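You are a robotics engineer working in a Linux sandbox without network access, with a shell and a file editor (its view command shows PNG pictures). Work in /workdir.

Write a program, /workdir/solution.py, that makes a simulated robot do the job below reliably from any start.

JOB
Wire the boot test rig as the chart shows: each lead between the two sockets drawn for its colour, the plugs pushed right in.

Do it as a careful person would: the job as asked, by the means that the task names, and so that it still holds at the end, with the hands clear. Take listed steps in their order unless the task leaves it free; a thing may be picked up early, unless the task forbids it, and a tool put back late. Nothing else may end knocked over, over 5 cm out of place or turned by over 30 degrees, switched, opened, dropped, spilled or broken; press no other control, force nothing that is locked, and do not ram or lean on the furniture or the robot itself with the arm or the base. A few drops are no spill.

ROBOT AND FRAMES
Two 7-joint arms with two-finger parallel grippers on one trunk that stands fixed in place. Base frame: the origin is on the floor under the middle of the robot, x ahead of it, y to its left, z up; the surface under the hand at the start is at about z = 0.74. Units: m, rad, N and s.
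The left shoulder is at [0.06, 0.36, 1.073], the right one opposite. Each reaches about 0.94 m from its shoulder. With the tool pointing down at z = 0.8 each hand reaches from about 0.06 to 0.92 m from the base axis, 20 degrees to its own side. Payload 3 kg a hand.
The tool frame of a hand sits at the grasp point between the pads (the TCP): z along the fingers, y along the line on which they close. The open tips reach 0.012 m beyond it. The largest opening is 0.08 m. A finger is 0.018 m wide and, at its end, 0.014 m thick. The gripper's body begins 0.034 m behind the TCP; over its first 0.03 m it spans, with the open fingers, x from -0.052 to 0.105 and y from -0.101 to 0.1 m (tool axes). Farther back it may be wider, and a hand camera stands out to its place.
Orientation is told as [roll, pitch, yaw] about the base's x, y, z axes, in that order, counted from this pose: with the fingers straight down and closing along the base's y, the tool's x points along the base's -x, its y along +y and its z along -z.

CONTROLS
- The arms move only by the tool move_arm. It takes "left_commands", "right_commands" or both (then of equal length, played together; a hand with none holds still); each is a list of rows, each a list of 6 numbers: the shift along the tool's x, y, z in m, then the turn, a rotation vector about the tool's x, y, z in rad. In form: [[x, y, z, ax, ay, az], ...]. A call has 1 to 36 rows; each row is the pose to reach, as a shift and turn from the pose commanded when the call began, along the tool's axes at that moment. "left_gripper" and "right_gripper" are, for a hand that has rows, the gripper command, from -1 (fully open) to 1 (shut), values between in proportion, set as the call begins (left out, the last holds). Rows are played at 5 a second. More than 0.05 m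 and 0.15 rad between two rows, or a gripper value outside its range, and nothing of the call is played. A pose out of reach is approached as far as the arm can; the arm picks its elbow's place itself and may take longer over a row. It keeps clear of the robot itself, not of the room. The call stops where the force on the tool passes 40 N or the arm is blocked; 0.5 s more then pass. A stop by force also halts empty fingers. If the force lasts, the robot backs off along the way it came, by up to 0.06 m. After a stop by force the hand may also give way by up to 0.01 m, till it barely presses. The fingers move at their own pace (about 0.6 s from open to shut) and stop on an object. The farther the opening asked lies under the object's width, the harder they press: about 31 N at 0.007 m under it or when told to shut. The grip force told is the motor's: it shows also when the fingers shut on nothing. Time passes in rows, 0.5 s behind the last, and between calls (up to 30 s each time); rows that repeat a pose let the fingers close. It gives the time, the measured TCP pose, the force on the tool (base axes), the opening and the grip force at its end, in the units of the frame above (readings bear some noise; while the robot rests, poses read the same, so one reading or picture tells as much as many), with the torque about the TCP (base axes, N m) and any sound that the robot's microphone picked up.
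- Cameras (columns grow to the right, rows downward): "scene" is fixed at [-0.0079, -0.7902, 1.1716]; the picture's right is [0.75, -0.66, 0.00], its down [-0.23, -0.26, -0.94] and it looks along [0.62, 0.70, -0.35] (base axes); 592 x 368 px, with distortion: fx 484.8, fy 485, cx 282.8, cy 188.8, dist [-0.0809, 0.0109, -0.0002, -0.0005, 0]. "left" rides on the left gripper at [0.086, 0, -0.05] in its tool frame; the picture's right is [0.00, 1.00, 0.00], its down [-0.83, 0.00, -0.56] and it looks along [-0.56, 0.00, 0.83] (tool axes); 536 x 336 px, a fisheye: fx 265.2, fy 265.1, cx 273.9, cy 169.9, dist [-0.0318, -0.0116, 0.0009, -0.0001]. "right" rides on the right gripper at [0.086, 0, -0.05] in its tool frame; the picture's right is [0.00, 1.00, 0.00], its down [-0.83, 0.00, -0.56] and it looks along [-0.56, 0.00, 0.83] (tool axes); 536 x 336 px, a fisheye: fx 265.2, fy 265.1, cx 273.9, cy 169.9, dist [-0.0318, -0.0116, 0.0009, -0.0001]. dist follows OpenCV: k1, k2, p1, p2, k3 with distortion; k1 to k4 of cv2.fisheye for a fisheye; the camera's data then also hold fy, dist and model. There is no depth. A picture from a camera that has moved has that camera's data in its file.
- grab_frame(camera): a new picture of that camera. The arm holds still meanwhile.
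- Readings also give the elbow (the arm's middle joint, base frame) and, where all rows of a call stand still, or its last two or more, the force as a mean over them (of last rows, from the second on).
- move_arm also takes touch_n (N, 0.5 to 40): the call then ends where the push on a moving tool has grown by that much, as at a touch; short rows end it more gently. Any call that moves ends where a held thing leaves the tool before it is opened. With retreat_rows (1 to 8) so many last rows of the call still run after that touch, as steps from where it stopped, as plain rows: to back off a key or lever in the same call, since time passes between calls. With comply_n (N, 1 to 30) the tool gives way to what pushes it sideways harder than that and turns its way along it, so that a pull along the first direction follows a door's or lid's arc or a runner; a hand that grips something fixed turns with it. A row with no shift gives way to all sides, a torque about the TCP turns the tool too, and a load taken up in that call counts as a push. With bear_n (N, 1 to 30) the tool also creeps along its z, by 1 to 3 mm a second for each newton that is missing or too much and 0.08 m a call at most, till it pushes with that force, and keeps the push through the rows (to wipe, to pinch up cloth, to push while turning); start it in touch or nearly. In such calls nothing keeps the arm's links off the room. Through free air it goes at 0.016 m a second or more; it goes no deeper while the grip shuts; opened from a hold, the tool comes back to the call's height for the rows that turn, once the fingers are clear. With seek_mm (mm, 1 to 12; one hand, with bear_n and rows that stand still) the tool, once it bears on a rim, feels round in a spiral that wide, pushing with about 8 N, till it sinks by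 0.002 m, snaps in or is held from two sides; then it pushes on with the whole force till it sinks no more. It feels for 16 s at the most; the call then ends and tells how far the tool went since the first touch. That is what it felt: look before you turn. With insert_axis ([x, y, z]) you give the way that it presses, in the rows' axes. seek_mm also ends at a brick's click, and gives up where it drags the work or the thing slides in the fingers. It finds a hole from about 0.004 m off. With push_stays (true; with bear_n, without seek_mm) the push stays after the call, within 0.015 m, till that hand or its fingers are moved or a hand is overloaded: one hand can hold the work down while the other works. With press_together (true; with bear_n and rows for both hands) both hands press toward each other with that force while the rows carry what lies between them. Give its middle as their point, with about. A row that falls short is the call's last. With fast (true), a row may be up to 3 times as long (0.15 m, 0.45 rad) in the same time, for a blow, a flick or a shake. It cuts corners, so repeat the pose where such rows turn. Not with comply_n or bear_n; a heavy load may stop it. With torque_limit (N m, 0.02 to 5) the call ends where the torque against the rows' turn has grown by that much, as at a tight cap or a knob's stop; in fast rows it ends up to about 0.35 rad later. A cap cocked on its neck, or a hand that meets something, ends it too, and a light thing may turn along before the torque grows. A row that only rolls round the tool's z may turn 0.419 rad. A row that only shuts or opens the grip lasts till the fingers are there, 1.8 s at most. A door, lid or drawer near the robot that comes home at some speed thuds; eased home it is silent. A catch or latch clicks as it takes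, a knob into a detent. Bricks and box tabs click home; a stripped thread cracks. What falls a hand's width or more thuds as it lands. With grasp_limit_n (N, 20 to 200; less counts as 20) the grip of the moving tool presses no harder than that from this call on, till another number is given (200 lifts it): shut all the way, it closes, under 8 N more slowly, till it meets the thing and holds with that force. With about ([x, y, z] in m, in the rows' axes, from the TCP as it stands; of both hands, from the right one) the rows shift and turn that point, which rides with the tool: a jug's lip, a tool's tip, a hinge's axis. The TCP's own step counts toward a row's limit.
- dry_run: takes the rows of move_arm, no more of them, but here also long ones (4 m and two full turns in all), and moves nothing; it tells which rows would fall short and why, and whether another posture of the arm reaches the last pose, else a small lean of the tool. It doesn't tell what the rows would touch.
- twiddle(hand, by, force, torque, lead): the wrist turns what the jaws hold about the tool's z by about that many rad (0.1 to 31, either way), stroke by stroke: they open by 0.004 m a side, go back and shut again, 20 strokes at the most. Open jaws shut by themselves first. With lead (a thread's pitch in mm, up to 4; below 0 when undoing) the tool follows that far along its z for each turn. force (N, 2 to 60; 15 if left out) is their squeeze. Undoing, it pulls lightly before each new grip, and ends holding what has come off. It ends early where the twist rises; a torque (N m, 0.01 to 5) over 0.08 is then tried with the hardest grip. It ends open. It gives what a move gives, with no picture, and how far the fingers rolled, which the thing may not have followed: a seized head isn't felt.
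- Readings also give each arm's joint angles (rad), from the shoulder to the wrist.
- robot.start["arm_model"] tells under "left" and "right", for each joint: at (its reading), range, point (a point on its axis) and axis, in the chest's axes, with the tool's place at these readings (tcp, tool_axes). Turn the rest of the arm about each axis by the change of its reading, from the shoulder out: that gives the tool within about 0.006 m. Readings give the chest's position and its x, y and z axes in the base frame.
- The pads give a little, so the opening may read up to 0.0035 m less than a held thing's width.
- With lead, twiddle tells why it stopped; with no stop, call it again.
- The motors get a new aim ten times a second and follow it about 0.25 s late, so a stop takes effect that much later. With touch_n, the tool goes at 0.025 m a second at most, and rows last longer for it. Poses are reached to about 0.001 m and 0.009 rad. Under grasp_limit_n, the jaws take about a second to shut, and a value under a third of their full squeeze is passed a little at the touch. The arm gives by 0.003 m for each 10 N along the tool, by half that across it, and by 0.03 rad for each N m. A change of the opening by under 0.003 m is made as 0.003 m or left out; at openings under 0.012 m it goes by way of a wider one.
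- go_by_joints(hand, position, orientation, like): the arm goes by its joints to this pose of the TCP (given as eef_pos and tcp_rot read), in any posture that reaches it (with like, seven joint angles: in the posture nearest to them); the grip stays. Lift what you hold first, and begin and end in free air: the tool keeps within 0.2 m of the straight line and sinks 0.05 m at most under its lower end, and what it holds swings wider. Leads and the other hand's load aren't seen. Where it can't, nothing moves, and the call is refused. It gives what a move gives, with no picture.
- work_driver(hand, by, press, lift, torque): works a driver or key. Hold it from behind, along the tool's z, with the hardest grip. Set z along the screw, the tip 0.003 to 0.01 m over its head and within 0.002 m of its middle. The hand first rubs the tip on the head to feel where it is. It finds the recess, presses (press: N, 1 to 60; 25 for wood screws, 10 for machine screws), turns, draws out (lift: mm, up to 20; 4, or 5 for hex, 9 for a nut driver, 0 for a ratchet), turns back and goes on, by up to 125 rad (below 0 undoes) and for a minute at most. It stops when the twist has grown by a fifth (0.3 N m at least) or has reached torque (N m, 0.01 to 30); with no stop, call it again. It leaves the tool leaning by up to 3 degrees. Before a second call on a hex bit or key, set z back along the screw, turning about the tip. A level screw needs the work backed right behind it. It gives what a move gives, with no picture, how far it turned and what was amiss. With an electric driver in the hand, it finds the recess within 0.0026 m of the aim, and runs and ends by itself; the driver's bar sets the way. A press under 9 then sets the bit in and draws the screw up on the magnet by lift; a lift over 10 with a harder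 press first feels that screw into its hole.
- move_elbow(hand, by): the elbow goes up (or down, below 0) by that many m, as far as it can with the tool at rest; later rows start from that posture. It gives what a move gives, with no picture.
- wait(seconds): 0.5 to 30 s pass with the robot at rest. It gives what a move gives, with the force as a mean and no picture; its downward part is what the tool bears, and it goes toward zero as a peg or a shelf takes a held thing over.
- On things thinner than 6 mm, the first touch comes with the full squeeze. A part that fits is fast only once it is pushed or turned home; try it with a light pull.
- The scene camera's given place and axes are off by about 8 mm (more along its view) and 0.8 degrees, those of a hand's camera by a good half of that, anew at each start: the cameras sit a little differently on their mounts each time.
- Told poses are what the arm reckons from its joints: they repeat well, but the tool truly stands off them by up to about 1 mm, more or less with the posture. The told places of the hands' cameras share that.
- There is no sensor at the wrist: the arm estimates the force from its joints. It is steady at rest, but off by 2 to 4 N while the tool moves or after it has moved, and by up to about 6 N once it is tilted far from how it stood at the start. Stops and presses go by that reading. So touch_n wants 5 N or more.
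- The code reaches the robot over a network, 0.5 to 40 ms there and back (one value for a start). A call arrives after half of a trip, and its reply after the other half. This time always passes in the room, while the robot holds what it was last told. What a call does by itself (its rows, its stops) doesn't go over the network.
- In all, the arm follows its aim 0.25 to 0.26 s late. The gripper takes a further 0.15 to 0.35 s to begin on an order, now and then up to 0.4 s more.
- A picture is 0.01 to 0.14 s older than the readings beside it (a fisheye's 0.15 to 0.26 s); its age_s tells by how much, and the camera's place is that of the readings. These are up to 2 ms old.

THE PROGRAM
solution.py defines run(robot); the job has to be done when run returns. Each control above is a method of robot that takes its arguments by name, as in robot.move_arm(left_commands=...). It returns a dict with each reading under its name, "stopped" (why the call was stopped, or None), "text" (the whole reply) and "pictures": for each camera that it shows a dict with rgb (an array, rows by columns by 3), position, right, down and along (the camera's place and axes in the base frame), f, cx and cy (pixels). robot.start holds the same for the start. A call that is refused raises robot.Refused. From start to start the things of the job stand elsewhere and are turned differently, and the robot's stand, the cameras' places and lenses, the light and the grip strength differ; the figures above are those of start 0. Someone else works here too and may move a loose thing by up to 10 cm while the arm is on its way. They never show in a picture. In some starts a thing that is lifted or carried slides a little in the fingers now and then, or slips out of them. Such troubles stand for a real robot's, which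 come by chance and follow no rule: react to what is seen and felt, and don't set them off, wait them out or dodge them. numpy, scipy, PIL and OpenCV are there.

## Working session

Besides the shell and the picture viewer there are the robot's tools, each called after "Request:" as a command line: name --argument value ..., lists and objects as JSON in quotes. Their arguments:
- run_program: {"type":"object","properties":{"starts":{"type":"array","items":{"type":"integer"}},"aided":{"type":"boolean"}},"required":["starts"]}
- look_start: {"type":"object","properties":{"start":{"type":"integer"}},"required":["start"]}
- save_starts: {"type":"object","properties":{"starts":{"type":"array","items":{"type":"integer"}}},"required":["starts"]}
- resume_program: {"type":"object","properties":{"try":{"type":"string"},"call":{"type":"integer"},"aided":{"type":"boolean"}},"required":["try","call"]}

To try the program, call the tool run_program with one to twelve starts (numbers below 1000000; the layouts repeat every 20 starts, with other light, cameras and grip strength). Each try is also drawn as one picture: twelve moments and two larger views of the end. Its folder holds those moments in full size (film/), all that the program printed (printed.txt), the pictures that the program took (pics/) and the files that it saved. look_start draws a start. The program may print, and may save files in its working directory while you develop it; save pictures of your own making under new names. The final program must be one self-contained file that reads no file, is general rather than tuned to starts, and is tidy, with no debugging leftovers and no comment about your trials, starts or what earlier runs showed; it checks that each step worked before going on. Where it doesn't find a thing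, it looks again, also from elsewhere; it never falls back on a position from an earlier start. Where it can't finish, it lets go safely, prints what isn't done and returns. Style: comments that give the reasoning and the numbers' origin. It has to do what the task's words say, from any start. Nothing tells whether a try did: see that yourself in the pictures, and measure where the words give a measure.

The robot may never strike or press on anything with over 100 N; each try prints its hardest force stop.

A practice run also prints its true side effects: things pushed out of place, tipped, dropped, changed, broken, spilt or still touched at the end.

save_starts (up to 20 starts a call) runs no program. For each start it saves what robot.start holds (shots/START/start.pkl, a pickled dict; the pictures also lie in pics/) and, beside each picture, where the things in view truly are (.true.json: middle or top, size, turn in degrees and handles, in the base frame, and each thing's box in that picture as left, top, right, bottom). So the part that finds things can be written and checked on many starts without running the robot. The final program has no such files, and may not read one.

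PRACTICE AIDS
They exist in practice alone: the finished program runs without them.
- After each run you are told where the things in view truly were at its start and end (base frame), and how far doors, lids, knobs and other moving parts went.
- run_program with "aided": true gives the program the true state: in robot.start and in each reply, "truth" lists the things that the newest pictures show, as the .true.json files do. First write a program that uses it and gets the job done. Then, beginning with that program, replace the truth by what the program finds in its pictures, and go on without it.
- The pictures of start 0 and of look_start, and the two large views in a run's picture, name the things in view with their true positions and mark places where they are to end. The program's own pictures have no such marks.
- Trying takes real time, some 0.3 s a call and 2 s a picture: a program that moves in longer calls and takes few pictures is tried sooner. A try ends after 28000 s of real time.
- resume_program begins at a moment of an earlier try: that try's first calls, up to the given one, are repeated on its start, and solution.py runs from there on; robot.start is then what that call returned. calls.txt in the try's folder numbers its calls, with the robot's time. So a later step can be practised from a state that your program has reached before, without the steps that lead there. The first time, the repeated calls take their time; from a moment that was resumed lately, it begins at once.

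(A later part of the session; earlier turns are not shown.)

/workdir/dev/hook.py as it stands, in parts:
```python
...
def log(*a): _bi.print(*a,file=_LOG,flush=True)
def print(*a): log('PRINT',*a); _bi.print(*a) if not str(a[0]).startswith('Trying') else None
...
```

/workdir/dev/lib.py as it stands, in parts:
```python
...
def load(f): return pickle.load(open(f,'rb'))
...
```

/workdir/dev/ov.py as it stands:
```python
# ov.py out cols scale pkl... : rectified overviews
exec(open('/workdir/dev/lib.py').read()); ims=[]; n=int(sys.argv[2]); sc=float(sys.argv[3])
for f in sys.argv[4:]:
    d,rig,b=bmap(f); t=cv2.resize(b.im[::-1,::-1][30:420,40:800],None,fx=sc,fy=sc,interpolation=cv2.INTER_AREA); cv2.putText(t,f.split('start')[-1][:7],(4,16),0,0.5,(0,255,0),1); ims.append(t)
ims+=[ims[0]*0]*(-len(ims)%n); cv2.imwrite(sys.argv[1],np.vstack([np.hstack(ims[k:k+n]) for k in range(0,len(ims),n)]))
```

```bash
cd /workdir && ls runs/019_start13 | grep -v pkl; cat runs/019_start13/printed.txt; ls; grep -nE "PRESS|  press|follow  dock" runs/019_start13/log.txt | cut -c1-150 | head -70
```

```text
calls.txt
film
film.png
log.txt
pics
printed.txt
solution.py
All eight plugs are home.
dev
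pics
runs
shots
solution.py
src
start0
v
40:  follow  dock -> True 0.90 dz 0.9 err 0.8 -0.2 0.4d
53:  follow  dock -> True 0.89 dz 1.1 err 1.0 -2.1 0.1d
83:  follow  dock -> True 0.89 dz 0.4 err 1.4 -2.2 0.1d
112:PRESS (supply -) 0.0209
120:  press -> -0.0002 
135:  follow  dock -> True 0.88 dz 1.0 err 0.2 -2.1 0.1d
154:  follow  dock -> True 0.78 dz 0.7 err 1.5 0.8 0.3d
158:  follow  dock -> True 0.78 dz 0.4 err 0.8 0.6 0.6d
166:PRESS (dock -) 0.0206
175:  follow  dock -> True 0.79 dz 0.0 err -0.6 0.2 0.9d
179:  follow  dock -> True 0.81 dz 0.0 err 0.6 -0.2 0.8d
182:  follow  dock -> True 0.81 dz 0.1 err 0.4 0.2 0.7d
185:  press -> -0.0025 
191:  follow  dock -> True 0.91 dz 1.2 err 0.7 1.4 0.0d
200:  follow  dock -> True 0.81 dz 1.3 err 1.4 -0.1 0.1d
230:  follow  dock -> True 0.81 dz 1.5 err 1.6 -0.3 0.1d
260:  follow  dock -> True 0.81 dz 1.3 err 1.6 -0.3 0.0d
286:PRESS (supply +) 0.0212
295:  press -> 0.0000 
310:  follow  dock -> True 0.81 dz 1.2 err 1.8 -0.4 -0.0d
336:PRESS (ammeter A) 0.0216
354:  press -> -0.0025 
369:  follow  dock -> True 0.81 dz 1.0 err 1.2 -0.1 0.1d
397:PRESS (supply USB) 0.0209
408:  press -> -0.0002 
423:  follow  dock -> True 0.80 dz 1.4 err 0.9 -0.2 0.0d
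448:  follow  dock -> True 0.81 dz 1.1 err -0.0 0.5 0.1d
464:  follow  dock -> True 0.81 dz 1.2 err 0.7 0.2 0.1d
472:  follow  dock -> True 0.81 dz 1.2 err 0.5 0.0 0.1d
488:  follow  dock -> True 0.81 dz 1.5 err 0.7 0.2 0.1d
512:  follow  dock -> True 0.81 dz 1.2 err 0.6 -0.1 0.0d
540:  follow  dock -> True 0.81 dz 1.1 err 0.3 0.0 0.2d
560:  follow  dock -> True 0.81 dz 1.0 err 0.8 -1.3 0.1d
586:  follow  dock -> True 0.81 dz 1.5 err 0.5 -0.3 0.1d
606:  follow  dock -> True 0.81 dz 1.2 err 0.1 -0.3 0.1d
631:  follow  dock -> True 0.81 dz 1.8 err 0.5 -0.1 0.0d
646:  follow  dock -> True 0.78 dz 1.5 err 1.3 1.2 0.1d
650:  follow  dock -> True 0.77 dz 0.8 err 1.1 1.0 -0.0d
658:PRESS (dock USB) 0.0193
665:  follow  dock -> True 0.61 dz 0.2 err 0.4 -0.0 0.6d
674:  follow  dock -> True 0.61 dz 0.2 err 0.7 1.0 0.3d
679:  follow  dock -> True 0.61 dz 0.3 err 0.6 1.4 0.2d
684:  follow  dock -> True 0.62 dz 0.2 err 1.1 0.7 0.6d
688:  follow  dock -> True 0.62 dz 0.3 err 1.4 1.1 0.3d
692:  follow  dock -> True 0.62 dz 0.2 err 0.6 1.0 0.2d
697:  follow  dock -> True 0.62 dz 0.1 err 1.7 1.1 0.0d
702:  follow  dock -> True 0.64 dz 0.3 err 0.2 2.2 -0.6d
705:  press -> 0.0013 
711:  follow  dock -> True 0.78 dz 2.8 err 1.6 3.6 -0.3d
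723:  follow  dock -> True 0.74 dz 0.7 err 0.0 -1.8 -0.3d
748:  follow  dock -> True 0.73 dz 0.6 err 1.4 -0.9 -0.2d
782:  follow  dock -> True 0.73 dz 0.6 err 0.9 -0.3 -0.2d
803:  follow  dock -> True 0.67 dz 0.7 err 1.4 1.2 0.1d
807:  follow  dock -> True 0.61 dz -0.0 err 0.7 1.3 0.4d
815:PRESS (dock +) 0.0209
820:  press -> -0.0005 
826:  follow  dock -> True 0.79 dz 1.2 err 0.7 1.6 -0.2d
835:  follow  dock -> True 0.64 dz 1.1 err 0.9 0.8 0.3d
866:  follow  dock -> True 0.62 dz 1.0 err 0.9 0.7 0.1d
901:PRESS (ammeter COM) 0.0200
911:  press -> 0.0000 
922:  follow  dock -> True 0.78 dz 1.4 err 1.1 2.0 -0.2d
942:  follow  dock -> True 0.78 dz 1.2 err 0.7 1.4 -0.2d
957:  follow  dock -> True 0.73 dz 2.4 err 1.5 3.4 -0.3d
```

```bash
cd /workdir && ls shots | tr '\n' ' '; ls shots/13 shots/13/pics; python - <<'P'
import json,glob,numpy as np
for s in range(20):
    T={}
    for f in glob.glob(f'shots/{s}/pics/*.true.json'):
        d=json.load(open(f)); d=d if isinstance(d,list) else d.get('things',d)
        for t in d: T[t['name']]=t
    if s==0: print(list(T))
    print(s,' | '.join(f"{n[-6:]} {np.round(T[n]['centre'][:2],3)} {T[n]['yaw']+90:.0f}" for n in ('bench supply','ammeter','boot dock') if n in T), [ (n,T[n].get('centre') or T[n].get('top'),T[n].get('yaw')) for n in T if 'chart' in n or 'rail' in n or 'bench'==n or 'table' in n])
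P
```

```text
0 1 10 11 12 13 14 15 16 17 18 19 2 3 4 5 6 7 8 9 shots/13:
pics
start.pkl

shots/13/pics:
000_left.json
000_left.png
000_left.true.json
000_right.json
000_right.png
000_right.true.json
000_scene.json
000_scene.png
000_scene.true.json
['black lead', 'black test plug', 'red lead', 'red test plug', 'yellow lead', 'yellow test plug', 'white lead', 'white data plug', 'bench supply', 'ammeter', 'boot dock', 'wiring chart']
0 supply [0.696 0.015] -1 | mmeter [ 0.685 -0.156] -6 | t dock [ 0.662 -0.316] -12 [('wiring chart', [0.871, -0.17, 0.917], -95.0)]
1 supply [0.754 0.133] -1 | mmeter [ 0.776 -0.04 ] 1 | t dock [ 0.754 -0.209] -8 []
2 supply [0.709 0.042] 5 | mmeter [ 0.72 -0.14] -7 | t dock [ 0.693 -0.298] -6 [('wiring chart', [0.913, -0.204, 0.917], -100.0)]
3 supply [0.808 0.157] 2 | mmeter [ 0.813 -0.015] 3 | t dock [ 0.803 -0.182] -5 []
4 supply [0.666 0.14 ] 2 | mmeter [ 0.65  -0.046] -6 | t dock [ 0.632 -0.225] -18 [('wiring chart', [0.888, -0.08, 0.917], -102.0)]
5 supply [0.74  0.183] 11 | mmeter [0.771 0.004] 4 | t dock [ 0.79  -0.152] 6 []
6 supply [0.694 0.103] 3 | mmeter [ 0.704 -0.067] 3 | t dock [ 0.661 -0.236] -8 []
7 supply [0.783 0.043] -5 | mmeter [ 0.796 -0.124] -3 | t dock [ 0.741 -0.288] -9 []
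8 supply [0.704 0.233] 2 | mmeter [0.695 0.061] 4 | t dock [ 0.708 -0.099] 3 [('wiring chart', [0.925, 0.079, 0.917], -87.0)]
9 supply [0.75  0.139] 6 | mmeter [ 0.762 -0.041] -1 | t dock [ 0.771 -0.203] 0 []
10 supply [0.648 0.051] 9 | mmeter [ 0.679 -0.131] -4 | t dock [ 0.661 -0.3  ] -9 [('wiring chart', [0.872, -0.183, 0.917], -91.0)]
11 supply [0.765 0.168] 0 | mmeter [ 0.758 -0.002] -5 | t dock [ 0.728 -0.167] -15 [('wiring chart', [0.944, 0.023, 0.917], -94.0)]
12 supply [0.782 0.149] 4 | mmeter [ 0.764 -0.035] -2 | t dock [ 0.789 -0.192] 0 []
13 t dock [ 0.679 -0.321] -10 []
14 supply [0.763 0.078] -6 | mmeter [ 0.763 -0.088] -4 | t dock [ 0.744 -0.247] -5 []
15 supply [0.74  0.186] 14 | mmeter [ 0.759 -0.003] 4 | t dock [ 0.759 -0.167] 1 []
16 supply [0.783 0.066] 4 | mmeter [ 0.817 -0.102] 0 | t dock [ 0.803 -0.259] 2 []
17 supply [0.654 0.088] 3 | mmeter [ 0.676 -0.091] 1 | t dock [ 0.642 -0.255] -4 []
18 supply [0.706 0.092] -2 | mmeter [ 0.697 -0.074] 0 | t dock [ 0.673 -0.241] -7 []
19 supply [0.803 0.143] 5 | mmeter [ 0.811 -0.031] -2 | t dock [ 0.801 -0.202] -4 [('wiring chart', [1.005, -0.09, 0.917], -94.0)]
```

View /workdir/runs/019_start13/film.png

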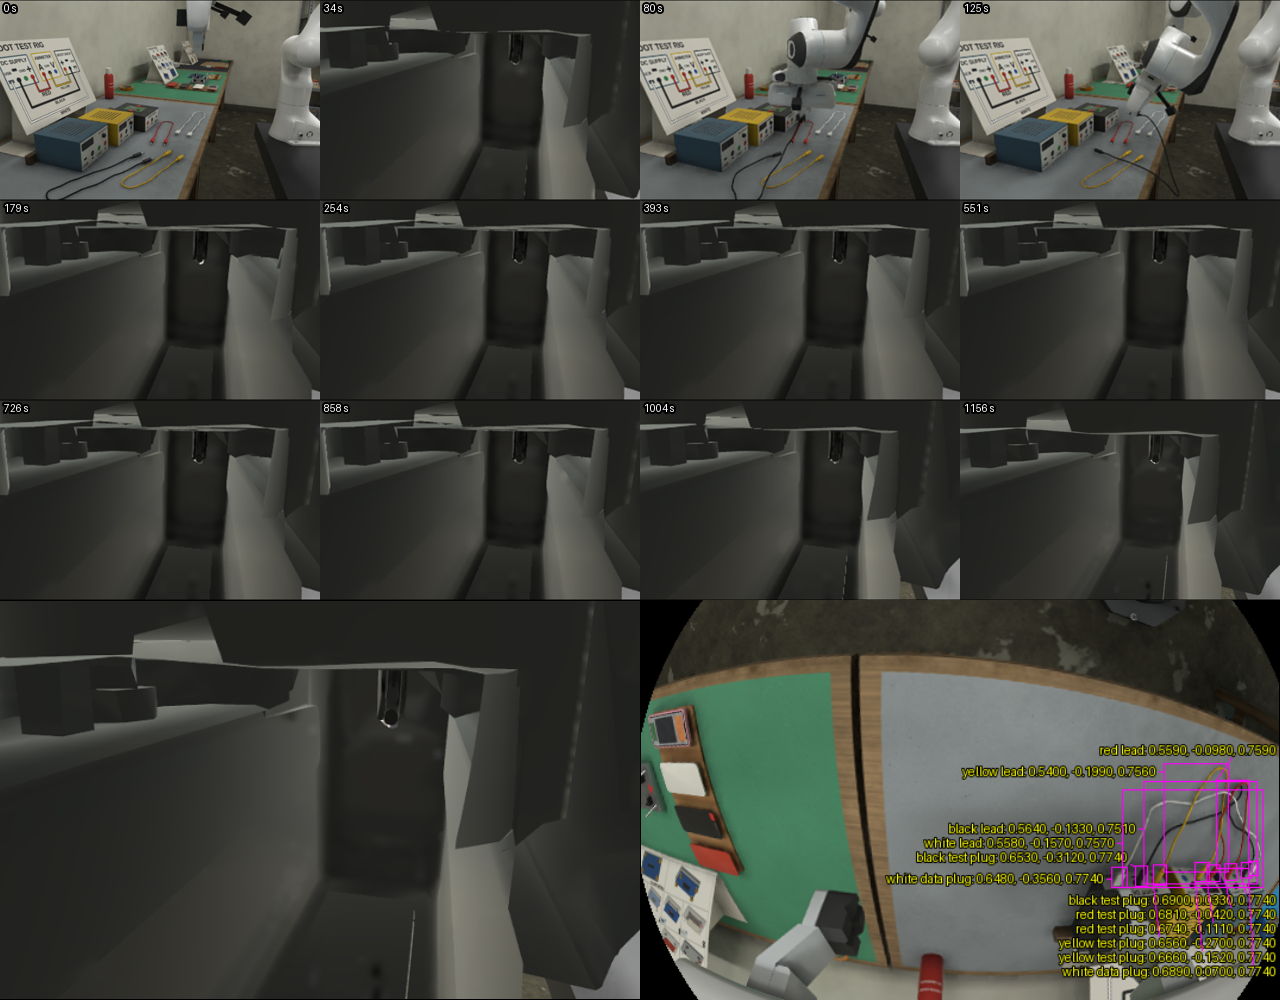

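```bash
cd /workdir && for d in runs/019_start1[3678]; do grep -B2 -A1 "^WAY_DOWN" $d/log.txt | grep -v "^--" | cut -c1-190; done; sed -n 270,274p runs/019_start10/calls.txt | cut -c1-400; python - <<'P'
import pickle,numpy as np
for s in range(20):
    d=pickle.load(open(f'/workdir/shots/{s}/start.pkl','rb')); print(s,np.round(d['pictures']['scene']['position'],2),end='; ')
P
```

```text
LAY_DOWN [0.539, -0.112, 0.752, 2.998, 0.0]
  #297 589.3 r n36 {'touch_n': 8.0} p[0.438, 0.0547, 0.8526] r[0.0, 0.01, 3.0] F[5.1, 1.4, -0.5] w0.0025  STOP 22 (right): touch
WAY_DOWN 0.7520
  #298 590.0 r n1 {'touch_n': 8.0} p[0.4375, 0.0542, 0.8525] r[0.0, 0.01, 3.0] F[6.5, 1.6, -1.6] w0.0025  
LAY_DOWN [0.576, -0.156, 0.752, 0.105, 0.0]
  #520 1051.4 r n36 {'touch_n': 8.0} p[0.5332, -0.0788, 0.8629] r[-0.0, 0.01, -2.58] F[2.2, 4.5, -1.9] w0.0107  STOP 24 (right): touch
WAY_DOWN 0.7520
  #521 1052.1 r n1 {'touch_n': 8.0} p[0.5331, -0.0789, 0.8629] r[-0.0, 0.01, -2.58] F[2.2, 4.4, -1.7] w0.0107  
  #439 851.2 r n36 {'touch_n': 8.0} p[0.5503, -0.1357, 0.8745] r[-0.0, -0.01, 0.67] F[-0.2, 1.3, 1.5] w0.0106  
  #440 853.2 r n34 {'touch_n': 8.0} p[0.5559, -0.1616, 0.8741] r[0.0, -0.01, 0.56] F[0.7, 1.3, 1.5] w0.0106  STOP 8 (right): touch
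WAY_DOWN 0.7518
  #441 854.0 r n1 {'touch_n': 8.0} p[0.556, -0.1612, 0.8739] r[-0.0, 0.0, 0.55] F[1.1, 0.8, 0.4] w0.0106  
LAY_DOWN [0.533, -0.285, 0.752, 0.077, 0.0]
  #527 1041.0 r n36 {'touch_n': 8.0} p[0.5753, -0.1192, 0.8514] r[0.0, 0.0, -1.32] F[3.0, 1.9, 1.6] w0.0032  STOP 21 (right): touch
WAY_DOWN 0.7518
  #528 1041.7 r n1 {'touch_n': 8.0} p[0.5756, -0.1196, 0.8512] r[0.0, 0.0, -1.32] F[2.6, 2.4, 1.9] w0.0032  
  #411 815.9 l n20 {'touch_n': 8.0} p[0.3726, -0.1109, 0.8754] r[0.0, -0.0, -1.86] F[2.1, 0.0, -2.2] w0.0031  
  #412 819.5 l n19 {'touch_n': 8.0} p[0.3776, -0.1073, 0.8749] r[-0.01, -0.01, -0.52] F[3.3, -0.5, -1.4] w0.0031  STOP 15 (left): touch
WAY_DOWN 0.7521
  #413 820.2 l n1 {'touch_n': 8.0} p[0.3777, -0.1072, 0.8749] r[0.0, -0.01, -0.51] F[4.1, -0.7, -0.6] w0.0031  
270 502.8 s move_arm
271 504.5 s move_arm
272 511.0 s move_arm
273 511.8 s move_arm
274 516.5 s move_arm
0 [-0.01 -0.79  1.17]; 1 [0.04 0.58 1.23]; 2 [0.32 0.68 1.14]; 3 [0.41 0.79 1.2 ]; 4 [0.06 0.74 1.21]; 5 [ 0.38 -0.84  1.07]; 6 [0.31 0.77 1.15]; 7 [ 0.21 -0.8   1.23]; 8 [ 0.32 -0.71  1.26]; 9 [0.25 0.79 1.1 ]; 10 [-0.03  0.95  1.41]; 11 [-0.5  -2.21  2.03]; 12 [ 0.39 -0.77  1.26]; 13 [0.36 0.64 1.14]; 14 [ 0.04 -1.11  1.22]; 15 [ 0.04 -0.62  1.23]; 16 [ 0.16 -0.78  1.19]; 17 [ 0.11 -0.83  1.1 ]; 18 [ 0.1 -0.8  1.1]; 19 [0.07 0.58 1.23]; 
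```

```bash
cd /workdir && grep -h "touch_n': 8.0" runs/019_start1*/log.txt | grep STOP | cut -c1-220; python - <<'P'
import re,glob,numpy as np
# change of the force reading over guarded calls that did not stop
for f in sorted(glob.glob('/workdir/runs/019_start1*/log.txt')):
    last={}; ch=[]; ab=[]
    for l in open(f):
        m=re.match(r"  #\d+ [\d.]+ (\w) n(\d+) (.*?) p\[(.*?)\] r\[(.*?)\] F\[(.*?)\]",l)
        if not m: continue
        F=np.array(eval(m[6])); p=np.array(eval(m[4]))
        if "8.0" in m[3] and 'STOP' not in l and m[1] in last: ch.append(np.linalg.norm(F-last[m[1]]))
        if p[2]>0.86: ab.append(np.linalg.norm(F))
        last[m[1]]=F
    print(f[-16:-8],'change',np.round(np.percentile(ch,[50,90,100]),1),'abs in air',np.round(np.percentile(ab,[50,90,99,100]),1))
P
```

```text
  #167 287.0 r n11 {'touch_n': 8.0} p[0.5793, -0.0857, 0.7859] r[-0.0, -0.51, -0.05] F[-1.4, -0.2, -1.3] w0.0238  STOP 3 (right): touch
  #272 511.0 l n36 {'touch_n': 8.0} p[0.4553, -0.1496, 0.8711] r[0.0, 0.0, 0.7] F[2.9, 1.9, -3.6] w0.0106  STOP 30 (left): touch
  #317 599.1 l n36 {'touch_n': 8.0} p[0.4041, -0.1154, 0.7841] r[-0.0, -0.01, -0.1] F[6.0, -0.9, -3.6] w0.0029  STOP 9 (left): touch
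  #342 642.2 l n34 {'touch_n': 8.0} p[0.3648, -0.1115, 0.7945] r[-0.0, -0.0, -0.11] F[5.8, -0.5, -4.6] w0.0025  STOP 11 (left): touch
  #367 685.4 l n34 {'touch_n': 8.0} p[0.313, -0.1094, 0.8084] r[-0.0, -0.0, -0.07] F[2.1, -1.5, -1.9] w0.0025  STOP 13 (left): touch
  #543 971.5 r n33 {'touch_n': 8.0} p[0.3505, -0.0411, 0.8225] r[-0.0, -0.43, 0.62] F[2.5, 2.4, -3.1] w0.0024  STOP 16 (right): touch
  #297 589.3 r n36 {'touch_n': 8.0} p[0.438, 0.0547, 0.8526] r[0.0, 0.01, 3.0] F[5.1, 1.4, -0.5] w0.0025  STOP 22 (right): touch
  #520 1051.4 r n36 {'touch_n': 8.0} p[0.5332, -0.0788, 0.8629] r[-0.0, 0.01, -2.58] F[2.2, 4.5, -1.9] w0.0107  STOP 24 (right): touch
  #440 853.2 r n34 {'touch_n': 8.0} p[0.5559, -0.1616, 0.8741] r[0.0, -0.01, 0.56] F[0.7, 1.3, 1.5] w0.0106  STOP 8 (right): touch
  #527 1041.0 r n36 {'touch_n': 8.0} p[0.5753, -0.1192, 0.8514] r[0.0, 0.0, -1.32] F[3.0, 1.9, 1.6] w0.0032  STOP 21 (right): touch
  #412 819.5 l n19 {'touch_n': 8.0} p[0.3776, -0.1073, 0.8749] r[-0.01, -0.01, -0.52] F[3.3, -0.5, -1.4] w0.0031  STOP 15 (left): touch
_start10 change [ 1.9  4.1 10. ] abs in air [ 2.5  3.8  5.1 27.4]
_start11 change [1.6 2.9 3.6] abs in air [2.3 3.1 4.1 4.6]
_start13 change [1.4 2.6 9.3] abs in air [1.9 2.7 4.1 5.4]
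_start14 change [2.  3.3 3.8] abs in air [1.8 3.  3.8 3.9]
_start15 change [1.8 3.5 5.5] abs in air [2.  3.1 4.3 4.9]
_start16 change [1.8 3.7 7.8] abs in air [2.2 3.3 4.2 4.7]
_start17 change [1.5 2.6 4.5] abs in air [1.4 2.2 3.9 4.5]
_start18 change [1.6 2.5 3.1] abs in air [1.8 2.6 3.5 3.9]
```

```bash
cd /workdir && for s in 10 16 18; do echo == $s; awk '/^INSERT/{buf=""} {buf=buf"\n"$0} /did not go into/{print buf; exit}' runs/019_start$s/log.txt | grep -vE "PIC|follow" | sed -E "s/\{'touch_n': ([0-9]+).0\}/t\1/; s/ r\[[^]]*\]//; s/ \((left|right)\): touch//; s/^  #[0-9]+ [0-9.]+ . //" | cut -c1-110 | awk 'NR<=14 || NR%3==0' | head -30; done
```

```text
== 10

INSERT (ammeter A) red 0.0000
n36 t8 p[0.5229, -0.1149, 0.8729] F[-1.9, -1.7, 0.7] w0.0106  
n11 t8 p[0.4984, -0.0797, 0.8733] F[-0.9, -1.8, 0.7] w0.0106  
  inhand [ 1.1  0.3 -0.6] 90
n7  p[0.5364, -0.0795, 0.8101] F[-1.7, -1.2, 1.8] w0.0106  
  inhand [ 1.1  0.3 -0.4] 90
n7 t10 p[0.5507, -0.0807, 0.7812] F[-0.5, -1.2, 0.5] w0.0106  
FEEL_IN [0.582, -0.083, 0.781, -0.068, 0.436]
n3 t10 p[0.559, -0.0774, 0.7813] F[-1.2, -0.8, 0.3] w0.0106  
n26 t6 p[0.564, -0.0772, 0.7811] F[-3.4, -1.0, -0.5] w0.0106  STOP 8
n4  p[0.5613, -0.0818, 0.7811] F[-0.8, -0.8, 1.7] w0.0106  
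n24 t6 p[0.5651, -0.0815, 0.7822] F[-1.2, -0.4, 0.6] w0.0106  STOP 7
n4  p[0.5608, -0.0817, 0.7818] F[-1.5, 0.1, 0.4] w0.0106  
n24 t6 p[0.569, -0.0822, 0.7827] F[-0.6, -1.9, 1.1] w0.0106  STOP 11
PRESS (ammeter A) 0.0223
n2  p[0.5711, -0.0821, 0.7804] F[-6.5, -1.7, 0.4] w0.0106  
n2  p[0.5719, -0.0827, 0.7808] F[-11.1, 0.1, -0.4] w0.0106  
n2  p[0.5734, -0.0832, 0.7825] F[-11.4, -1.5, -2.6] w0.0106  
n2  p[0.5731, -0.0828, 0.7838] F[-12.7, -0.3, -1.5] w0.0106  
n2  p[0.5728, -0.0832, 0.7849] F[-12.3, -1.0, -0.5] w0.0106  
n2  p[0.5729, -0.0831, 0.7846] F[-13.2, -0.6, 3.3] w0.0106  
n2  p[0.5729, -0.0832, 0.785] F[-11.7, 1.2, -4.1] w0.0106  
n8  p[0.5348, -0.0808, 0.7869] F[-0.2, -1.1, 1.1] w0.0106  
n21 t8 p[0.4674, -0.0753, 0.7714] F[-0.3, -2.2, 2.0] w0.0105  
n11 t8 p[0.4662, -0.0748, 0.8066] F[-0.2, -1.8, 0.6] w0.08  
== 16

INSERT (ammeter A) red 0.0000
n36 t8 p[0.616, -0.0926, 0.8748] F[0.8, -0.5, 2.2] w0.0106  
n10 t8 p[0.6355, -0.0618, 0.8746] F[0.1, -1.3, 2.2] w0.0106  
  inhand [ 1.  -0.2  0.1] 90
n7  p[0.6696, -0.0611, 0.8113] F[0.4, -1.3, 1.4] w0.0106  
  inhand [ 0.9  0.1 -0.6] 90
n7 t10 p[0.6846, -0.0604, 0.7837] F[0.0, -0.9, 3.0] w0.0106  
FEEL_IN [0.716, -0.06, 0.783, 0.008, 0.436]
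n3 t10 p[0.6928, -0.0558, 0.7833] F[0.3, -0.4, 2.2] w0.0106  
n26 t6 p[0.6986, -0.0555, 0.7831] F[-1.4, -1.2, 3.2] w0.0106  STOP 10
n4  p[0.6956, -0.0604, 0.7839] F[0.3, -0.1, 2.1] w0.0106  
n23 t6 p[0.7069, -0.0609, 0.7827] F[-1.4, -1.0, 1.4] w0.0106  STOP 14
  felt True [ 7.4 -0.6 -0.4]
PRESS (ammeter A) 0.0219
n2  p[0.7081, -0.0608, 0.7828] F[-9.3, -1.2, 3.0] w0.0106  
n2  p[0.7076, -0.0608, 0.7832] F[-12.2, -2.4, -4.0] w0.0106  
n2  p[0.7075, -0.0609, 0.7851] F[-9.2, -0.8, -1.9] w0.0106  
n2  p[0.7078, -0.0613, 0.7849] F[-11.6, -3.0, 4.4] w0.0106  
n2  p[0.7074, -0.0621, 0.7847] F[-3.2, 1.8, -2.2] w0.0106  
LAY_DOWN [0.601, -0.061, 0.754, 0.008, 0.436]
n9 t6 p[0.601, -0.0608, 0.7585] F[-0.4, 0.6, 0.7] w0.0109  
n2  p[0.6005, -0.0614, 0.8752] F[0.1, -0.5, 0.8] w0.0799  
== 18

INSERT (ammeter COM) yellow 0.0000
n33 t8 p[0.5213, -0.0687, 0.8746] F[2.1, 0.1, 1.3] w0.0107  
  inhand [ 0.2 -0.1  0.1] 84
n7  p[0.5561, -0.0698, 0.8126] F[0.2, 0.6, 1.7] w0.0107  
  inhand [-0.6  0.   0.1] 84
n7 t10 p[0.5698, -0.0713, 0.7837] F[0.7, -1.8, 1.5] w0.0107  
FEEL_IN [0.601, -0.072, 0.784, -0.001, 0.436]
n3 t10 p[0.579, -0.067, 0.7839] F[0.5, -0.3, 1.5] w0.0107  
n26 t6 p[0.5853, -0.0673, 0.7839] F[1.1, -0.1, 2.3] w0.0107  STOP 11
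n4  p[0.5825, -0.0715, 0.7841] F[0.2, 0.9, 1.4] w0.0107  
n22 t6 p[0.5861, -0.0717, 0.7838] F[1.5, 0.1, 0.3] w0.0107  STOP 8
n3  p[0.5828, -0.0716, 0.786] F[1.3, 0.0, 0.8] w0.0107  
n22 t6 p[0.5911, -0.0715, 0.7848] F[-0.4, 0.0, 0.4] w0.0107  STOP 12
  felt True [5.8 0.1 1. ]
n2  p[0.5915, -0.0714, 0.7846] F[-8.0, 1.8, 0.8] w0.0107  
n2  p[0.5916, -0.0713, 0.7847] F[-11.4, 0.3, -0.3] w0.0107  
n2  p[0.5921, -0.0711, 0.7849] F[-12.5, 1.1, -4.5] w0.0107  
n2  p[0.5931, -0.0709, 0.7843] F[-11.3, 0.9, 0.6] w0.0107  
n2  p[0.5951, -0.0712, 0.7833] F[-10.9, -0.2, 5.4] w0.0107  
n2  p[0.5952, -0.0712, 0.7833] F[-12.3, -0.8, -1.1] w0.0107  
n2  p[0.5952, -0.0712, 0.7833] F[-14.4, 0.0, -2.3] w0.0107  
n2  p[0.5952, -0.0712, 0.7833] F[-13.1, 0.1, 2.9] w0.0107  
n2  p[0.5955, -0.0712, 0.7832] F[-12.5, -0.5, 1.1] w0.0107  
n8  p[0.5575, -0.0694, 0.7839] F[1.9, -1.3, 1.6] w0.0107  
n1 t8 p[0.5165, -0.1448, 0.8747] F[-0.4, -0.2, 0.5] w0.0107  
n4 {'left_gripper': -1.0} p[0.5163, -0.1439, 0.7579] F[0.5, 0.2, 1.8] w0.08  
PRINT Trying again: the yellow plug did not go into its socket
```

```bash
cd /workdir && for s in 10 16; do echo == $s; awk '/^INSERT/{buf=""} {buf=buf"\n"$0} /did not go into/{print buf; exit}' runs/019_start$s/log.txt | awk '/follow/{print} /felt/{f=1} /LAY_DOWN/{f=0} f' | sed -E "s/\{'touch_n': ([0-9]+).0\}/t\1/; s/ \((left|right)\): touch//; s/^  #[0-9]+ [0-9.]+ . //; s/ w0.*//" | cut -c1-110 ; done; grep -B3 -A1 "^PRESS (ammeter A)" runs/019_start10/log.txt | head -12 | cut -c1-150; cat dev/ps2.py; python dev/ps2.py runs/019_start1* | cut -c1-170 | head -80
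```

```text
== 10
  follow  ammeter -> True 0.87 dz -2.3 err -0.1 1.1 0.1d
  follow  ammeter -> True 0.80 dz -2.4 err -0.6 0.7 -0.1d
  felt True [ 3.3 -0.2  1.7]
n3 t10 p[0.568, -0.0819, 0.7802] r[-0.0, -0.51, -0.06] F[-0.7, -1.5, 2.0]
PRESS (ammeter A) 0.0223
n2  p[0.5685, -0.0819, 0.7801] r[-0.0, -0.51, -0.06] F[-5.5, -2.7, 1.6]
n2  p[0.5694, -0.0821, 0.7803] r[-0.0, -0.5, -0.06] F[-9.3, -2.0, 1.1]
n2  p[0.5711, -0.0821, 0.7804] r[-0.0, -0.5, -0.06] F[-6.5, -1.7, 0.4]
n2  p[0.5716, -0.0823, 0.7807] r[0.0, -0.5, -0.06] F[-13.3, -2.3, 1.8]
n2  p[0.5716, -0.0825, 0.7807] r[0.0, -0.5, -0.06] F[-11.6, -0.2, 0.9]
n2  p[0.5719, -0.0827, 0.7808] r[-0.0, -0.5, -0.05] F[-11.1, 0.1, -0.4]
n2  p[0.5719, -0.0827, 0.7811] r[-0.0, -0.5, -0.05] F[-10.9, 0.8, -3.4]
n2  p[0.5727, -0.0832, 0.782] r[-0.01, -0.5, -0.04] F[-9.0, 2.0, -4.1]
n2  p[0.5734, -0.0832, 0.7825] r[-0.01, -0.51, -0.04] F[-11.4, -1.5, -2.6]
n2  p[0.5733, -0.0831, 0.7822] r[-0.0, -0.52, -0.05] F[-11.0, -1.2, -1.5]
n2  p[0.5731, -0.0827, 0.7835] r[0.0, -0.52, -0.08] F[-15.1, -2.0, -0.6]
n2  p[0.5731, -0.0828, 0.7838] r[0.0, -0.52, -0.07] F[-12.7, -0.3, -1.5]
n2  p[0.5728, -0.0832, 0.785] r[0.0, -0.52, -0.08] F[-10.4, 0.4, -4.2]
n2  p[0.5728, -0.0832, 0.785] r[0.0, -0.52, -0.08] F[-12.3, -0.8, -2.6]
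n2  p[0.5728, -0.0832, 0.7849] r[0.0, -0.52, -0.08] F[-12.3, -1.0, -0.5]
n2  p[0.5728, -0.0831, 0.7848] r[0.0, -0.52, -0.08] F[-12.4, -1.3, 2.2]
n2  p[0.5729, -0.083, 0.7846] r[0.0, -0.52, -0.08] F[-10.8, 0.8, 5.0]
n2  p[0.5729, -0.0831, 0.7846] r[0.0, -0.52, -0.08] F[-13.2, -0.6, 3.3]
n2  p[0.5729, -0.0831, 0.7848] r[0.0, -0.52, -0.08] F[-9.6, 2.0, 0.4]
n2  p[0.5729, -0.0832, 0.7848] r[0.0, -0.52, -0.08] F[-11.8, 0.8, -1.5]
n2  p[0.5729, -0.0832, 0.785] r[0.0, -0.51, -0.08] F[-11.7, 1.2, -4.1]
n2  p[0.5726, -0.0835, 0.7854] r[-0.0, -0.52, -0.08] F[-5.8, 1.2, -6.0]
  press -> 0.0077 
n8  p[0.5348, -0.0808, 0.7869] r[-0.0, -0.51, -0.11] F[-0.2, -1.1, 1.1]
== 16
  follow  ammeter -> True 0.77 dz -0.7 err 0.7 0.4 -0.4d
  follow  ammeter -> True 0.79 dz -0.2 err 0.1 0.0 -0.5d
  felt True [ 7.4 -0.6 -0.4]
PRESS (ammeter A) 0.0219
n2  p[0.7074, -0.0609, 0.7827] r[0.0, -0.44, 0.02] F[-9.2, -4.0, 4.1]
n2  p[0.708, -0.0608, 0.7828] r[0.0, -0.44, 0.02] F[-10.3, -2.8, 3.3]
n2  p[0.7081, -0.0608, 0.7828] r[0.0, -0.44, 0.02] F[-9.3, -1.2, 3.0]
n2  p[0.7085, -0.0609, 0.7829] r[0.0, -0.44, 0.03] F[-13.2, -3.2, 1.7]
n2  p[0.7076, -0.0607, 0.7831] r[0.0, -0.44, 0.02] F[-11.1, -3.5, -2.8]
n2  p[0.7076, -0.0608, 0.7832] r[0.0, -0.43, 0.02] F[-12.2, -2.4, -4.0]
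n2  p[0.7073, -0.061, 0.7846] r[0.0, -0.43, 0.01] F[-13.0, -2.4, -5.0]
n2  p[0.7075, -0.0609, 0.7849] r[0.01, -0.44, 0.01] F[-15.1, -4.1, -2.0]
n2  p[0.7075, -0.0609, 0.7851] r[0.01, -0.44, 0.01] F[-9.2, -0.8, -1.9]
n2  p[0.7075, -0.061, 0.7851] r[0.01, -0.44, 0.0] F[-15.4, -2.1, 2.9]
n2  p[0.7077, -0.0611, 0.785] r[0.02, -0.44, 0.0] F[-9.3, -1.0, 1.6]
n2  p[0.7078, -0.0613, 0.7849] r[0.02, -0.44, 0.0] F[-11.6, -3.0, 4.4]
n2  p[0.708, -0.0617, 0.7848] r[0.02, -0.44, 0.0] F[-11.8, 0.2, 3.2]
n2  p[0.7078, -0.0619, 0.7848] r[0.02, -0.44, 0.0] F[-13.0, -1.6, 0.1]
n2  p[0.7074, -0.0621, 0.7847] r[0.01, -0.44, -0.0] F[-3.2, 1.8, -2.2]
  press -> 0.0073 
n9  p[0.6684, -0.0637, 0.7859] r[-0.0, -0.43, -0.01] F[1.6, -0.3, 1.8]
  #97 182.0 r n24 {'touch_n': 6.0} p[0.569, -0.0822, 0.7827] r[0.0, -0.44, -0.06] F[-0.6, -1.9, 1.1] w0.0106  STOP 11 (right): touch
  felt True [ 3.3 -0.2  1.7]
  #98 183.1 r n3 {'touch_n': 10.0} p[0.568, -0.0819, 0.7802] r[-0.0, -0.51, -0.06] F[-0.7, -1.5, 2.0] w0.0106  
PRESS (ammeter A) 0.0223
  #99 184.1 r n2  p[0.5685, -0.0819, 0.7801] r[-0.0, -0.51, -0.06] F[-5.5, -2.7, 1.6] w0.0106  
--
  #147 267.3 r n25 {'touch_n': 6.0} p[0.5675, -0.0865, 0.7827] r[0.0, -0.44, -0.04] F[0.9, 1.6, -0.8] w0.0109  STOP 13 (right): touch
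  felt True [4.9 0.1 1.6]
  #148 268.6 r n3 {'touch_n': 10.0} p[0.5668, -0.0867, 0.7805] r[-0.0, -0.51, -0.04] F[1.1, 2.9, -0.5] w0.0109  
PRESS (ammeter A) 0.0227
  #149 269.5 r n2  p[0.5669, -0.0866, 0.7806] r[-0.0, -0.5, -0.04] F[-7.1, 0.0, 1.6] w0.0109  
# per insertion: in-hand, taps, entry (depth,left,up), final (left,up), forces
import sys,re,glob,numpy as np
g=lambda l,k:np.array(eval(re.search(k+r'(\[[^]]*\])',l).group(1)))
for d in sys.argv[1:]:
    L=open(d+'/log.txt').read().split('\n')
    for i,l in enumerate(L):
        if l.startswith('FEEL_IN'):
            h=g(l,' '); c,s=np.cos(h[3]),np.sin(h[3]); R=np.array([[c,-s,0],[s,c,0],[0,0,1]])
            col=[x for x in L[:i] if x.startswith('INSERT')][-1].split()[-1]; ih=([x for x in L[i-6:i] if 'inhand' in x] or [' '*9])[-1][9:]
            j=next((k for k in range(i,len(L)) if L[k].startswith('  felt')),None)
            if j is None: continue
            e=next((k for k in range(j,len(L)) if 'gripper' in L[k]),None)
            if e is None: continue
            F=[-(g(m,' F')@R)[0] for m in L[j:e] if m.startswith('  #') and ' F[' in m]
            print(d.split('t')[-1],col[0],L[e].split()[2],re.sub(r'\s+',' ',ih),'taps',(j-i)//2,re.sub(r'\s+',' ',L[j][7:]).replace('True',''),'end',np.round((g(L[e],' p')-h[:3])@R*1000,1).tolist(),'n',len(F),'max',int(max(F or [0])),'*' if any('snap' in m for m in L[i:e]) else '')
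10 0 r [0.9 0.1 0. ] 90 taps 3  [7.9 0.3 1.8] end [-2.4, 0.2, 1.1] n 7 max 17 *
10 0 r [ 1.1 0.3 -0.4] 90 taps 3  [ 3.3 -0.2 1.7] end [-115.6, 0.2, -24.3] n 27 max 14 
10 0 r [1.4 0.5 0.1] 90 taps 3  [4.9 0.1 1.6] end [0.6, 2.0, 3.1] n 17 max 30 *
10 0 l [ 2. 0.4 -0.6] 90 taps 2  [ 2.7 0.2 -0.1] end [0.8, 2.2, 0.7] n 10 max 20 *
10 0 l [ 1.9 0.6 -4.2] 90 taps 2  [4.7 0.2 0.1] end [-0.7, 0.1, -0.9] n 6 max 9 *
10 0 r [ 0.8 -0.2 -0.2] 90 taps 19 False [-2.1 0.4 6.1] end [-132.8, -61.3, -27.1] n 5 max 2 
10 0 r [-1.6 -0.3 0.8] 86 taps 2  [2.6 0.2 0.8] end [-0.3, 0.1, 1.8] n 6 max 13 *
10 0 l [ 0.7 -0.5 -0.9] 90 taps 2  [ 2.7 0.5 -0. ] end [-0.3, 0.6, -0.7] n 8 max 17 *
11 0 l [ 1.4 -0.8 1.3] 93 taps 2  [ 4.6 -0.1 -1. ] end [12.8, -9.2, 0.4] n 14 max 24 *
11 0 l [ 0.9 -0.8 0.7] 90 taps 2  [ 6.6 0.2 -0.6] end [2.3, -0.7, 1.2] n 6 max 10 *
11 0 r [1. 0. 0.3] 92 taps 2  [ 3.5 0.3 -0.8] end [12.5, -6.9, -0.9] n 9 max 16 *
11 0 l [ 0.3 -0.6 1.1] 92 taps 2  [ 4. -0.3 -0.6] end [0.7, -0.3, -0.4] n 5 max 11 *
11 0 r [ 0.9 -0.6 0.3] 90 taps 2  [ 2.3 0.5 -0.8] end [-2.2, 0.2, -0.4] n 8 max 18 *
11 0 r [ 0.4 -0.3 0. ] 90 taps 2  [ 6.6 -0.1 -0.9] end [0.1, 1.1, -0.4] n 7 max 13 *
11 0 l [ 0.7 -0.6 0.8] 91 taps 2  [11. 0.2 0.2] end [-0.7, 0.5, 0.7] n 4 max 9 *
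11 0 l [ 1.4 -0.8 1.9] 81 taps 3  [ 4.9 -0.1 2.3] end [-1.2, -0.2, -2.5] n 7 max 12 *
13 0 l [ 0.3 -0.4 0.6] 89 taps 2  [ 6.3 -0.8 -0.4] end [0.8, -1.5, -0.1] n 7 max 16 *
13 0 r [-0.2 -0.1 -0.3] 90 taps 2  [ 3.3 0. -0.6] end [16.3, 2.1, -0.1] n 12 max 14 *
13 0 r [-0.9 0.4 1.5] 90 taps 2  [ 5.4 -0.2 -1.1] end [-0.8, 0.5, -1.5] n 8 max 24 *
13 0 r [-0.1 0.8 -0.4] 89 taps 2  [10.7 0.2 -0.1] end [20.9, 6.0, 0.6] n 11 max 12 *
13 0 r [-0.4 0.3 -0.2] 90 taps 2  [ 2.1 0.3 -0.2] end [0.4, 1.3, 0.3] n 10 max 14 *
13 0 r [-0.9 0.7 0.3] 89 taps 2  [ 4.4 -0. -0.8] end [57.6, 3.5, -0.3] n 30 max 23 *
13 0 r [-0.2 0.5 -0.4] 90 taps 2  [11.6 -0.1 -0.6] end [1.7, 0.4, -0.3] n 4 max 9 *
13 0 r [-2. 1.3 -3.4] 91 taps 2  [ 6.5 0.1 -0.6] end [1.9, 0.3, 0.7] n 9 max 18 *
14 0 l [-0.5 0.5 -0.2] 90 taps 2  [ 7.2 0.2 -0.5] end [1.1, 0.9, -0.3] n 7 max 16 *
14 0 r [-0.4 0.7 -0.8] 90 taps 2  [ 6. 0.3 -0.1] end [0.9, 0.2, 0.0] n 6 max 11 *
14 0 r [ 0.7 -0.4 -0.4] 90 taps 2  [ 2.3 -0.3 0.1] end [-1.7, -0.2, 0.2] n 8 max 17 *
14 0 r [ 0.1 -0.2 -0.2] 90 taps 2  [ 7.1 -0. -0. ] end [0.0, -0.6, -0.1] n 5 max 9 *
14 0 r [ 0.9 -0.3 -0.2] 90 taps 2  [ 1.5 -0.3 -0. ] end [-0.6, -0.2, -0.1] n 5 max 13 *
14 0 r [-0.9 0.1 -0.6] 90 taps 2  [5.3 0.2 0. ] end [1.4, 0.7, 0.1] n 4 max 10 *
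14 0 l [-0.1 0.2 -0.3] 90 taps 2  [13.8 0.2 -0.4] end [2.2, 0.5, -0.3] n 4 max 10 *
14 0 l [-1.1 0.2 1.4] 81 taps 9  [7.5 0.2 2.8] end [2.0, 0.4, -2.0] n 9 max 14 *
15 0 l [ 1.4 -0.1 -0.2] 90 taps 2  [ 5.2 -0.3 -0.6] end [28.2, -5.2, -1.0] n 17 max 15 *
15 0 l [ 0.6 -0.6 -0.1] 90 taps 2  [ 5.4 -0.4 -0.1] end [1.7, 0.2, 0.7] n 8 max 19 *
15 0 r [ 0.5 -0.4 -0.6] 90 taps 2  [ 6.2 0.2 -0.6] end [0.2, 0.6, -0.2] n 6 max 10 *
15 0 r [-0.3 0.2 0.9] 88 taps 4  [11.1 0.1 -1.7] end [10.6, 4.0, -1.2] n 8 max 12 *
15 0 r [ 0.1 -0.2 1.7] 84 taps 2  [3.6 0.1 0.1] end [6.7, -4.4, -2.0] n 7 max 19 *
15 0 r [-0.5 0.3 0.3] 90 taps 2  [ 3.1 -0.5 0.1] end [0.8, -1.3, 1.2] n 5 max 14 *
15 0 l [ 0.3 -0.3 0. ] 90 taps 2  [ 7.6 -0.8 -0.2] end [2.1, -0.9, 0.6] n 7 max 15 *
15 0 l [-0.7 -0.6 0.3] 87 taps 2  [7.9 0.1 0.5] end [6.6, -6.1, -1.5] n 10 max 17 *
16 0 l [ 0.1 0.8 -0.7] 90 taps 3  [4.9 0. 1.4] end [-3.8, -0.0, 0.2] n 22 max 20 
16 0 r [-0.4 -0.4 -0.2] 90 taps 2  [ 9.1 -0.2 -0.2] end [5.7, 0.8, -0.2] n 7 max 13 *
16 0 r [ 0.9 0.1 -0.6] 90 taps 2  [ 7.4 -0.6 -0.4] end [-114.9, 0.1, -24.1] n 19 max 15 
16 0 r [ 0.5 -0.6 0.1] 90 taps 2  [10.1 -0.1 0.1] end [1.8, -0.3, 1.1] n 4 max 7 *
16 0 r [ 0.2 -0.5 0. ] 90 taps 7  [ 4.7 -0.8 -0.2] end [0.0, -0.8, -0.3] n 7 max 12 *
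16 0 r [ 0.4 -0.5 0.5] 94 taps 2  [ 3.4 -0.4 -1.3] end [5.9, 2.3, -1.3] n 7 max 12 *
16 0 r [ 0.8 -0.3 0. ] 89 taps 3  [ 3.7 -0.3 1.2] end [10.7, -3.7, 1.1] n 7 max 11 *
16 0 l [ 0.9 1.3 -0.2] 91 taps 2  [10.1 -0.2 0.3] end [14.5, 1.8, 0.8] n 10 max 14 *
16 0 r [ 3.7 -0.7 -2.8] 92 taps 3  [ 2.2 -0.2 1.3] end [5.3, 8.3, 2.6] n 13 max 20 *
17 0 l [ 1.1 -0.2 0.8] 93 taps 4  [13.4 0. -2.4] end [3.4, -0.1, -2.3] n 5 max 12 *
17 0 l [1.1 0.3 0.1] 92 taps 4  [ 5.5 -0. -2.8] end [2.9, 0.1, -1.3] n 9 max 23 *
17 0 r [ 0.6 -0.2 0.1] 90 taps 2  [ 4.2 -0.1 0. ] end [-2.0, -0.6, 0.1] n 6 max 10 *
17 0 r [-0.5 0.2 -0.5] 90 taps 2  [12.8 -0.3 -0.6] end [1.6, -0.2, -1.0] n 4 max 8 *
17 0 l [ 0.5 -0.3 1.7] 90 taps 4  [ 3.9 0.1 -1.6] end [2.8, 0.3, -1.4] n 5 max 11 *
17 0 l [-0.1 -0.2 1.1] 89 taps 2  [ 6.5 0. -1.1] end [50.8, -0.8, -1.3] n 25 max 13 *
17 0 l [ 1.6 -0.7 -0.1] 90 taps 2  [ 7.7 0.4 -0.4] end [6.2, 3.7, -1.3] n 8 max 14 *
17 0 l [ 1.9 -0.1 1.6] 78 taps 9  [4.3 0.1 2.4] end [2.1, 1.2, -4.6] n 21 max 14 *
18 0 l [-0.6 0.1 -0.5] 90 taps 2  [ 6.9 0.3 -0.5] end [2.6, -0.2, 0.1] n 7 max 13 *
18 0 l [-0.1 -0.3 -0.8] 90 taps 2  [10.4 0.1 -0.2] end [0.8, 0.0, 0.0] n 5 max 15 *
18 0 r [ 0. -0.1 -0.7] 90 taps 2  [ 4.3 -0.2 -0. ] end [-0.7, -0.6, -0.2] n 9 max 16 *
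18 0 r [ 0.2 0.3 -0.8] 90 taps 2  [ 3.9 -0.3 0.1] end [4.8, 3.2, -0.5] n 12 max 18 *
18 0 r [-0. 0.5 0.2] 90 taps 2  [ 2.1 0. -0. ] end [0.8, 0.1, 0.0] n 9 max 16 *
18 0 r [ 0.4 -0.4 0.2] 90 taps 4  [ 3.2 0.2 -1.5] end [28.1, -4.5, -1.3] n 21 max 18 *
18 0 l [ 0.3 0.1 -0.1] 90 taps 2  [ 4.4 0.1 -0.1] end [0.2, 0.8, 1.0] n 6 max 8 *
18 0 l [-0.6 0. 0.1] 84 taps 3  [5.8 0.1 1. ] end [-84.6, -72.0, -26.1] n 32 max 14 
18 0 l [-0.4 -0.2 -0.3] 88 taps 2  [ 4.9 -0.3 -0.3] end [2.9, -2.3, -0.9] n 9 max 16 *
```

```bash
cd /workdir && cat dev/seq.py | head -30; ls runs/019_start16/*overview* | tail -12 | tr '\n' ' '; python dev/ov.py v/a.png 3 0.66 $(ls runs/019_start16/*overview* | tail -10 | head -9)
```

```text
# seq.py out dir pattern [max] : the last close view before each log line that matches
exec(open('/workdir/dev/lib.py').read()); import re
out,pat=sys.argv[1],sys.argv[2]; ims=[]
for dr in sys.argv[4:]:
    L=open(dr+'/log.txt').read().split('\n')
    for i,l in enumerate(L):
        if re.search(pat,l):
            xy=np.array(eval(re.search(r'(\[[^]]*\])',l).group(1)))[:2]
            c=[(np.linalg.norm(np.array(eval(m[11:]))[:2]-xy),k) for k,m in enumerate(L[:i]) if m.startswith('CLOSE_VIEW')][-3:]; k=min(c[::-1],key=lambda c:round(c[0],2))[1]
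            f=next(m.split()[-1] for m in L[k:] if 'PIC' in m); d,rig,b=bmap(f'{dr}/{f}.pkl')
            td=next((m for m in L[i:i+3] if m.startswith('TOUCH_DOWN')),None)
            im=cv2.resize(b.im,None,fx=2,fy=2,interpolation=cv2.INTER_CUBIC)
            if td:
                p=np.array(eval(td[11:td.index(']')+1])); o=float(td.split()[-1]); p=advanced(p,FINGER_TIP*np.sin(p[4]))
                for s in (1,-1): cv2.polylines(im,[np.rint(2*b._cells(placed(np.array([(-.009,s*o/2),(.009,s*o/2),(.009,s*(o/2+.014)),(-.009,s*(o/2+.014))]),(*p[:2],p[3]))[0])+.5).astype(np.int32)],True,(0,255,0),1)
            c=2*b._cells(np.r_[xy,0]); t=cv2.getRectSubPix(im,(300,300),(float(c[0]),float(c[1])))[::-1,::-1].copy(); cv2.putText(t,dr.split('t')[-1]+' '+f[:4]+' '+l[:4],(4,16),0,0.5,(0,255,0),1); ims.append(t)
ims=ims[:int(sys.argv[3])]; n=min(5,len(ims)); ims+=[ims[0]*0]*(-len(ims)%n)
cv2.imwrite(out,np.vstack([np.hstack(ims[k:k+n]) for k in range(0,len(ims),n)]))
runs/019_start16/s049_right_overview.pkl runs/019_start16/s051_right_overview.pkl runs/019_start16/s057_left_overview.pkl runs/019_start16/s060_left_overview.pkl runs/019_start16/s070_left_overview.pkl runs/019_start16/s073_right_overview.pkl runs/019_start16/s081_right_overview.pkl runs/019_start16/s082_right_overview.pkl runs/019_start16/s084_right_overview.pkl runs/019_start16/s087_right_overview.pkl runs/019_start16/s089_right_overview.pkl runs/019_start16/s092_right_overview.pkl 
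```

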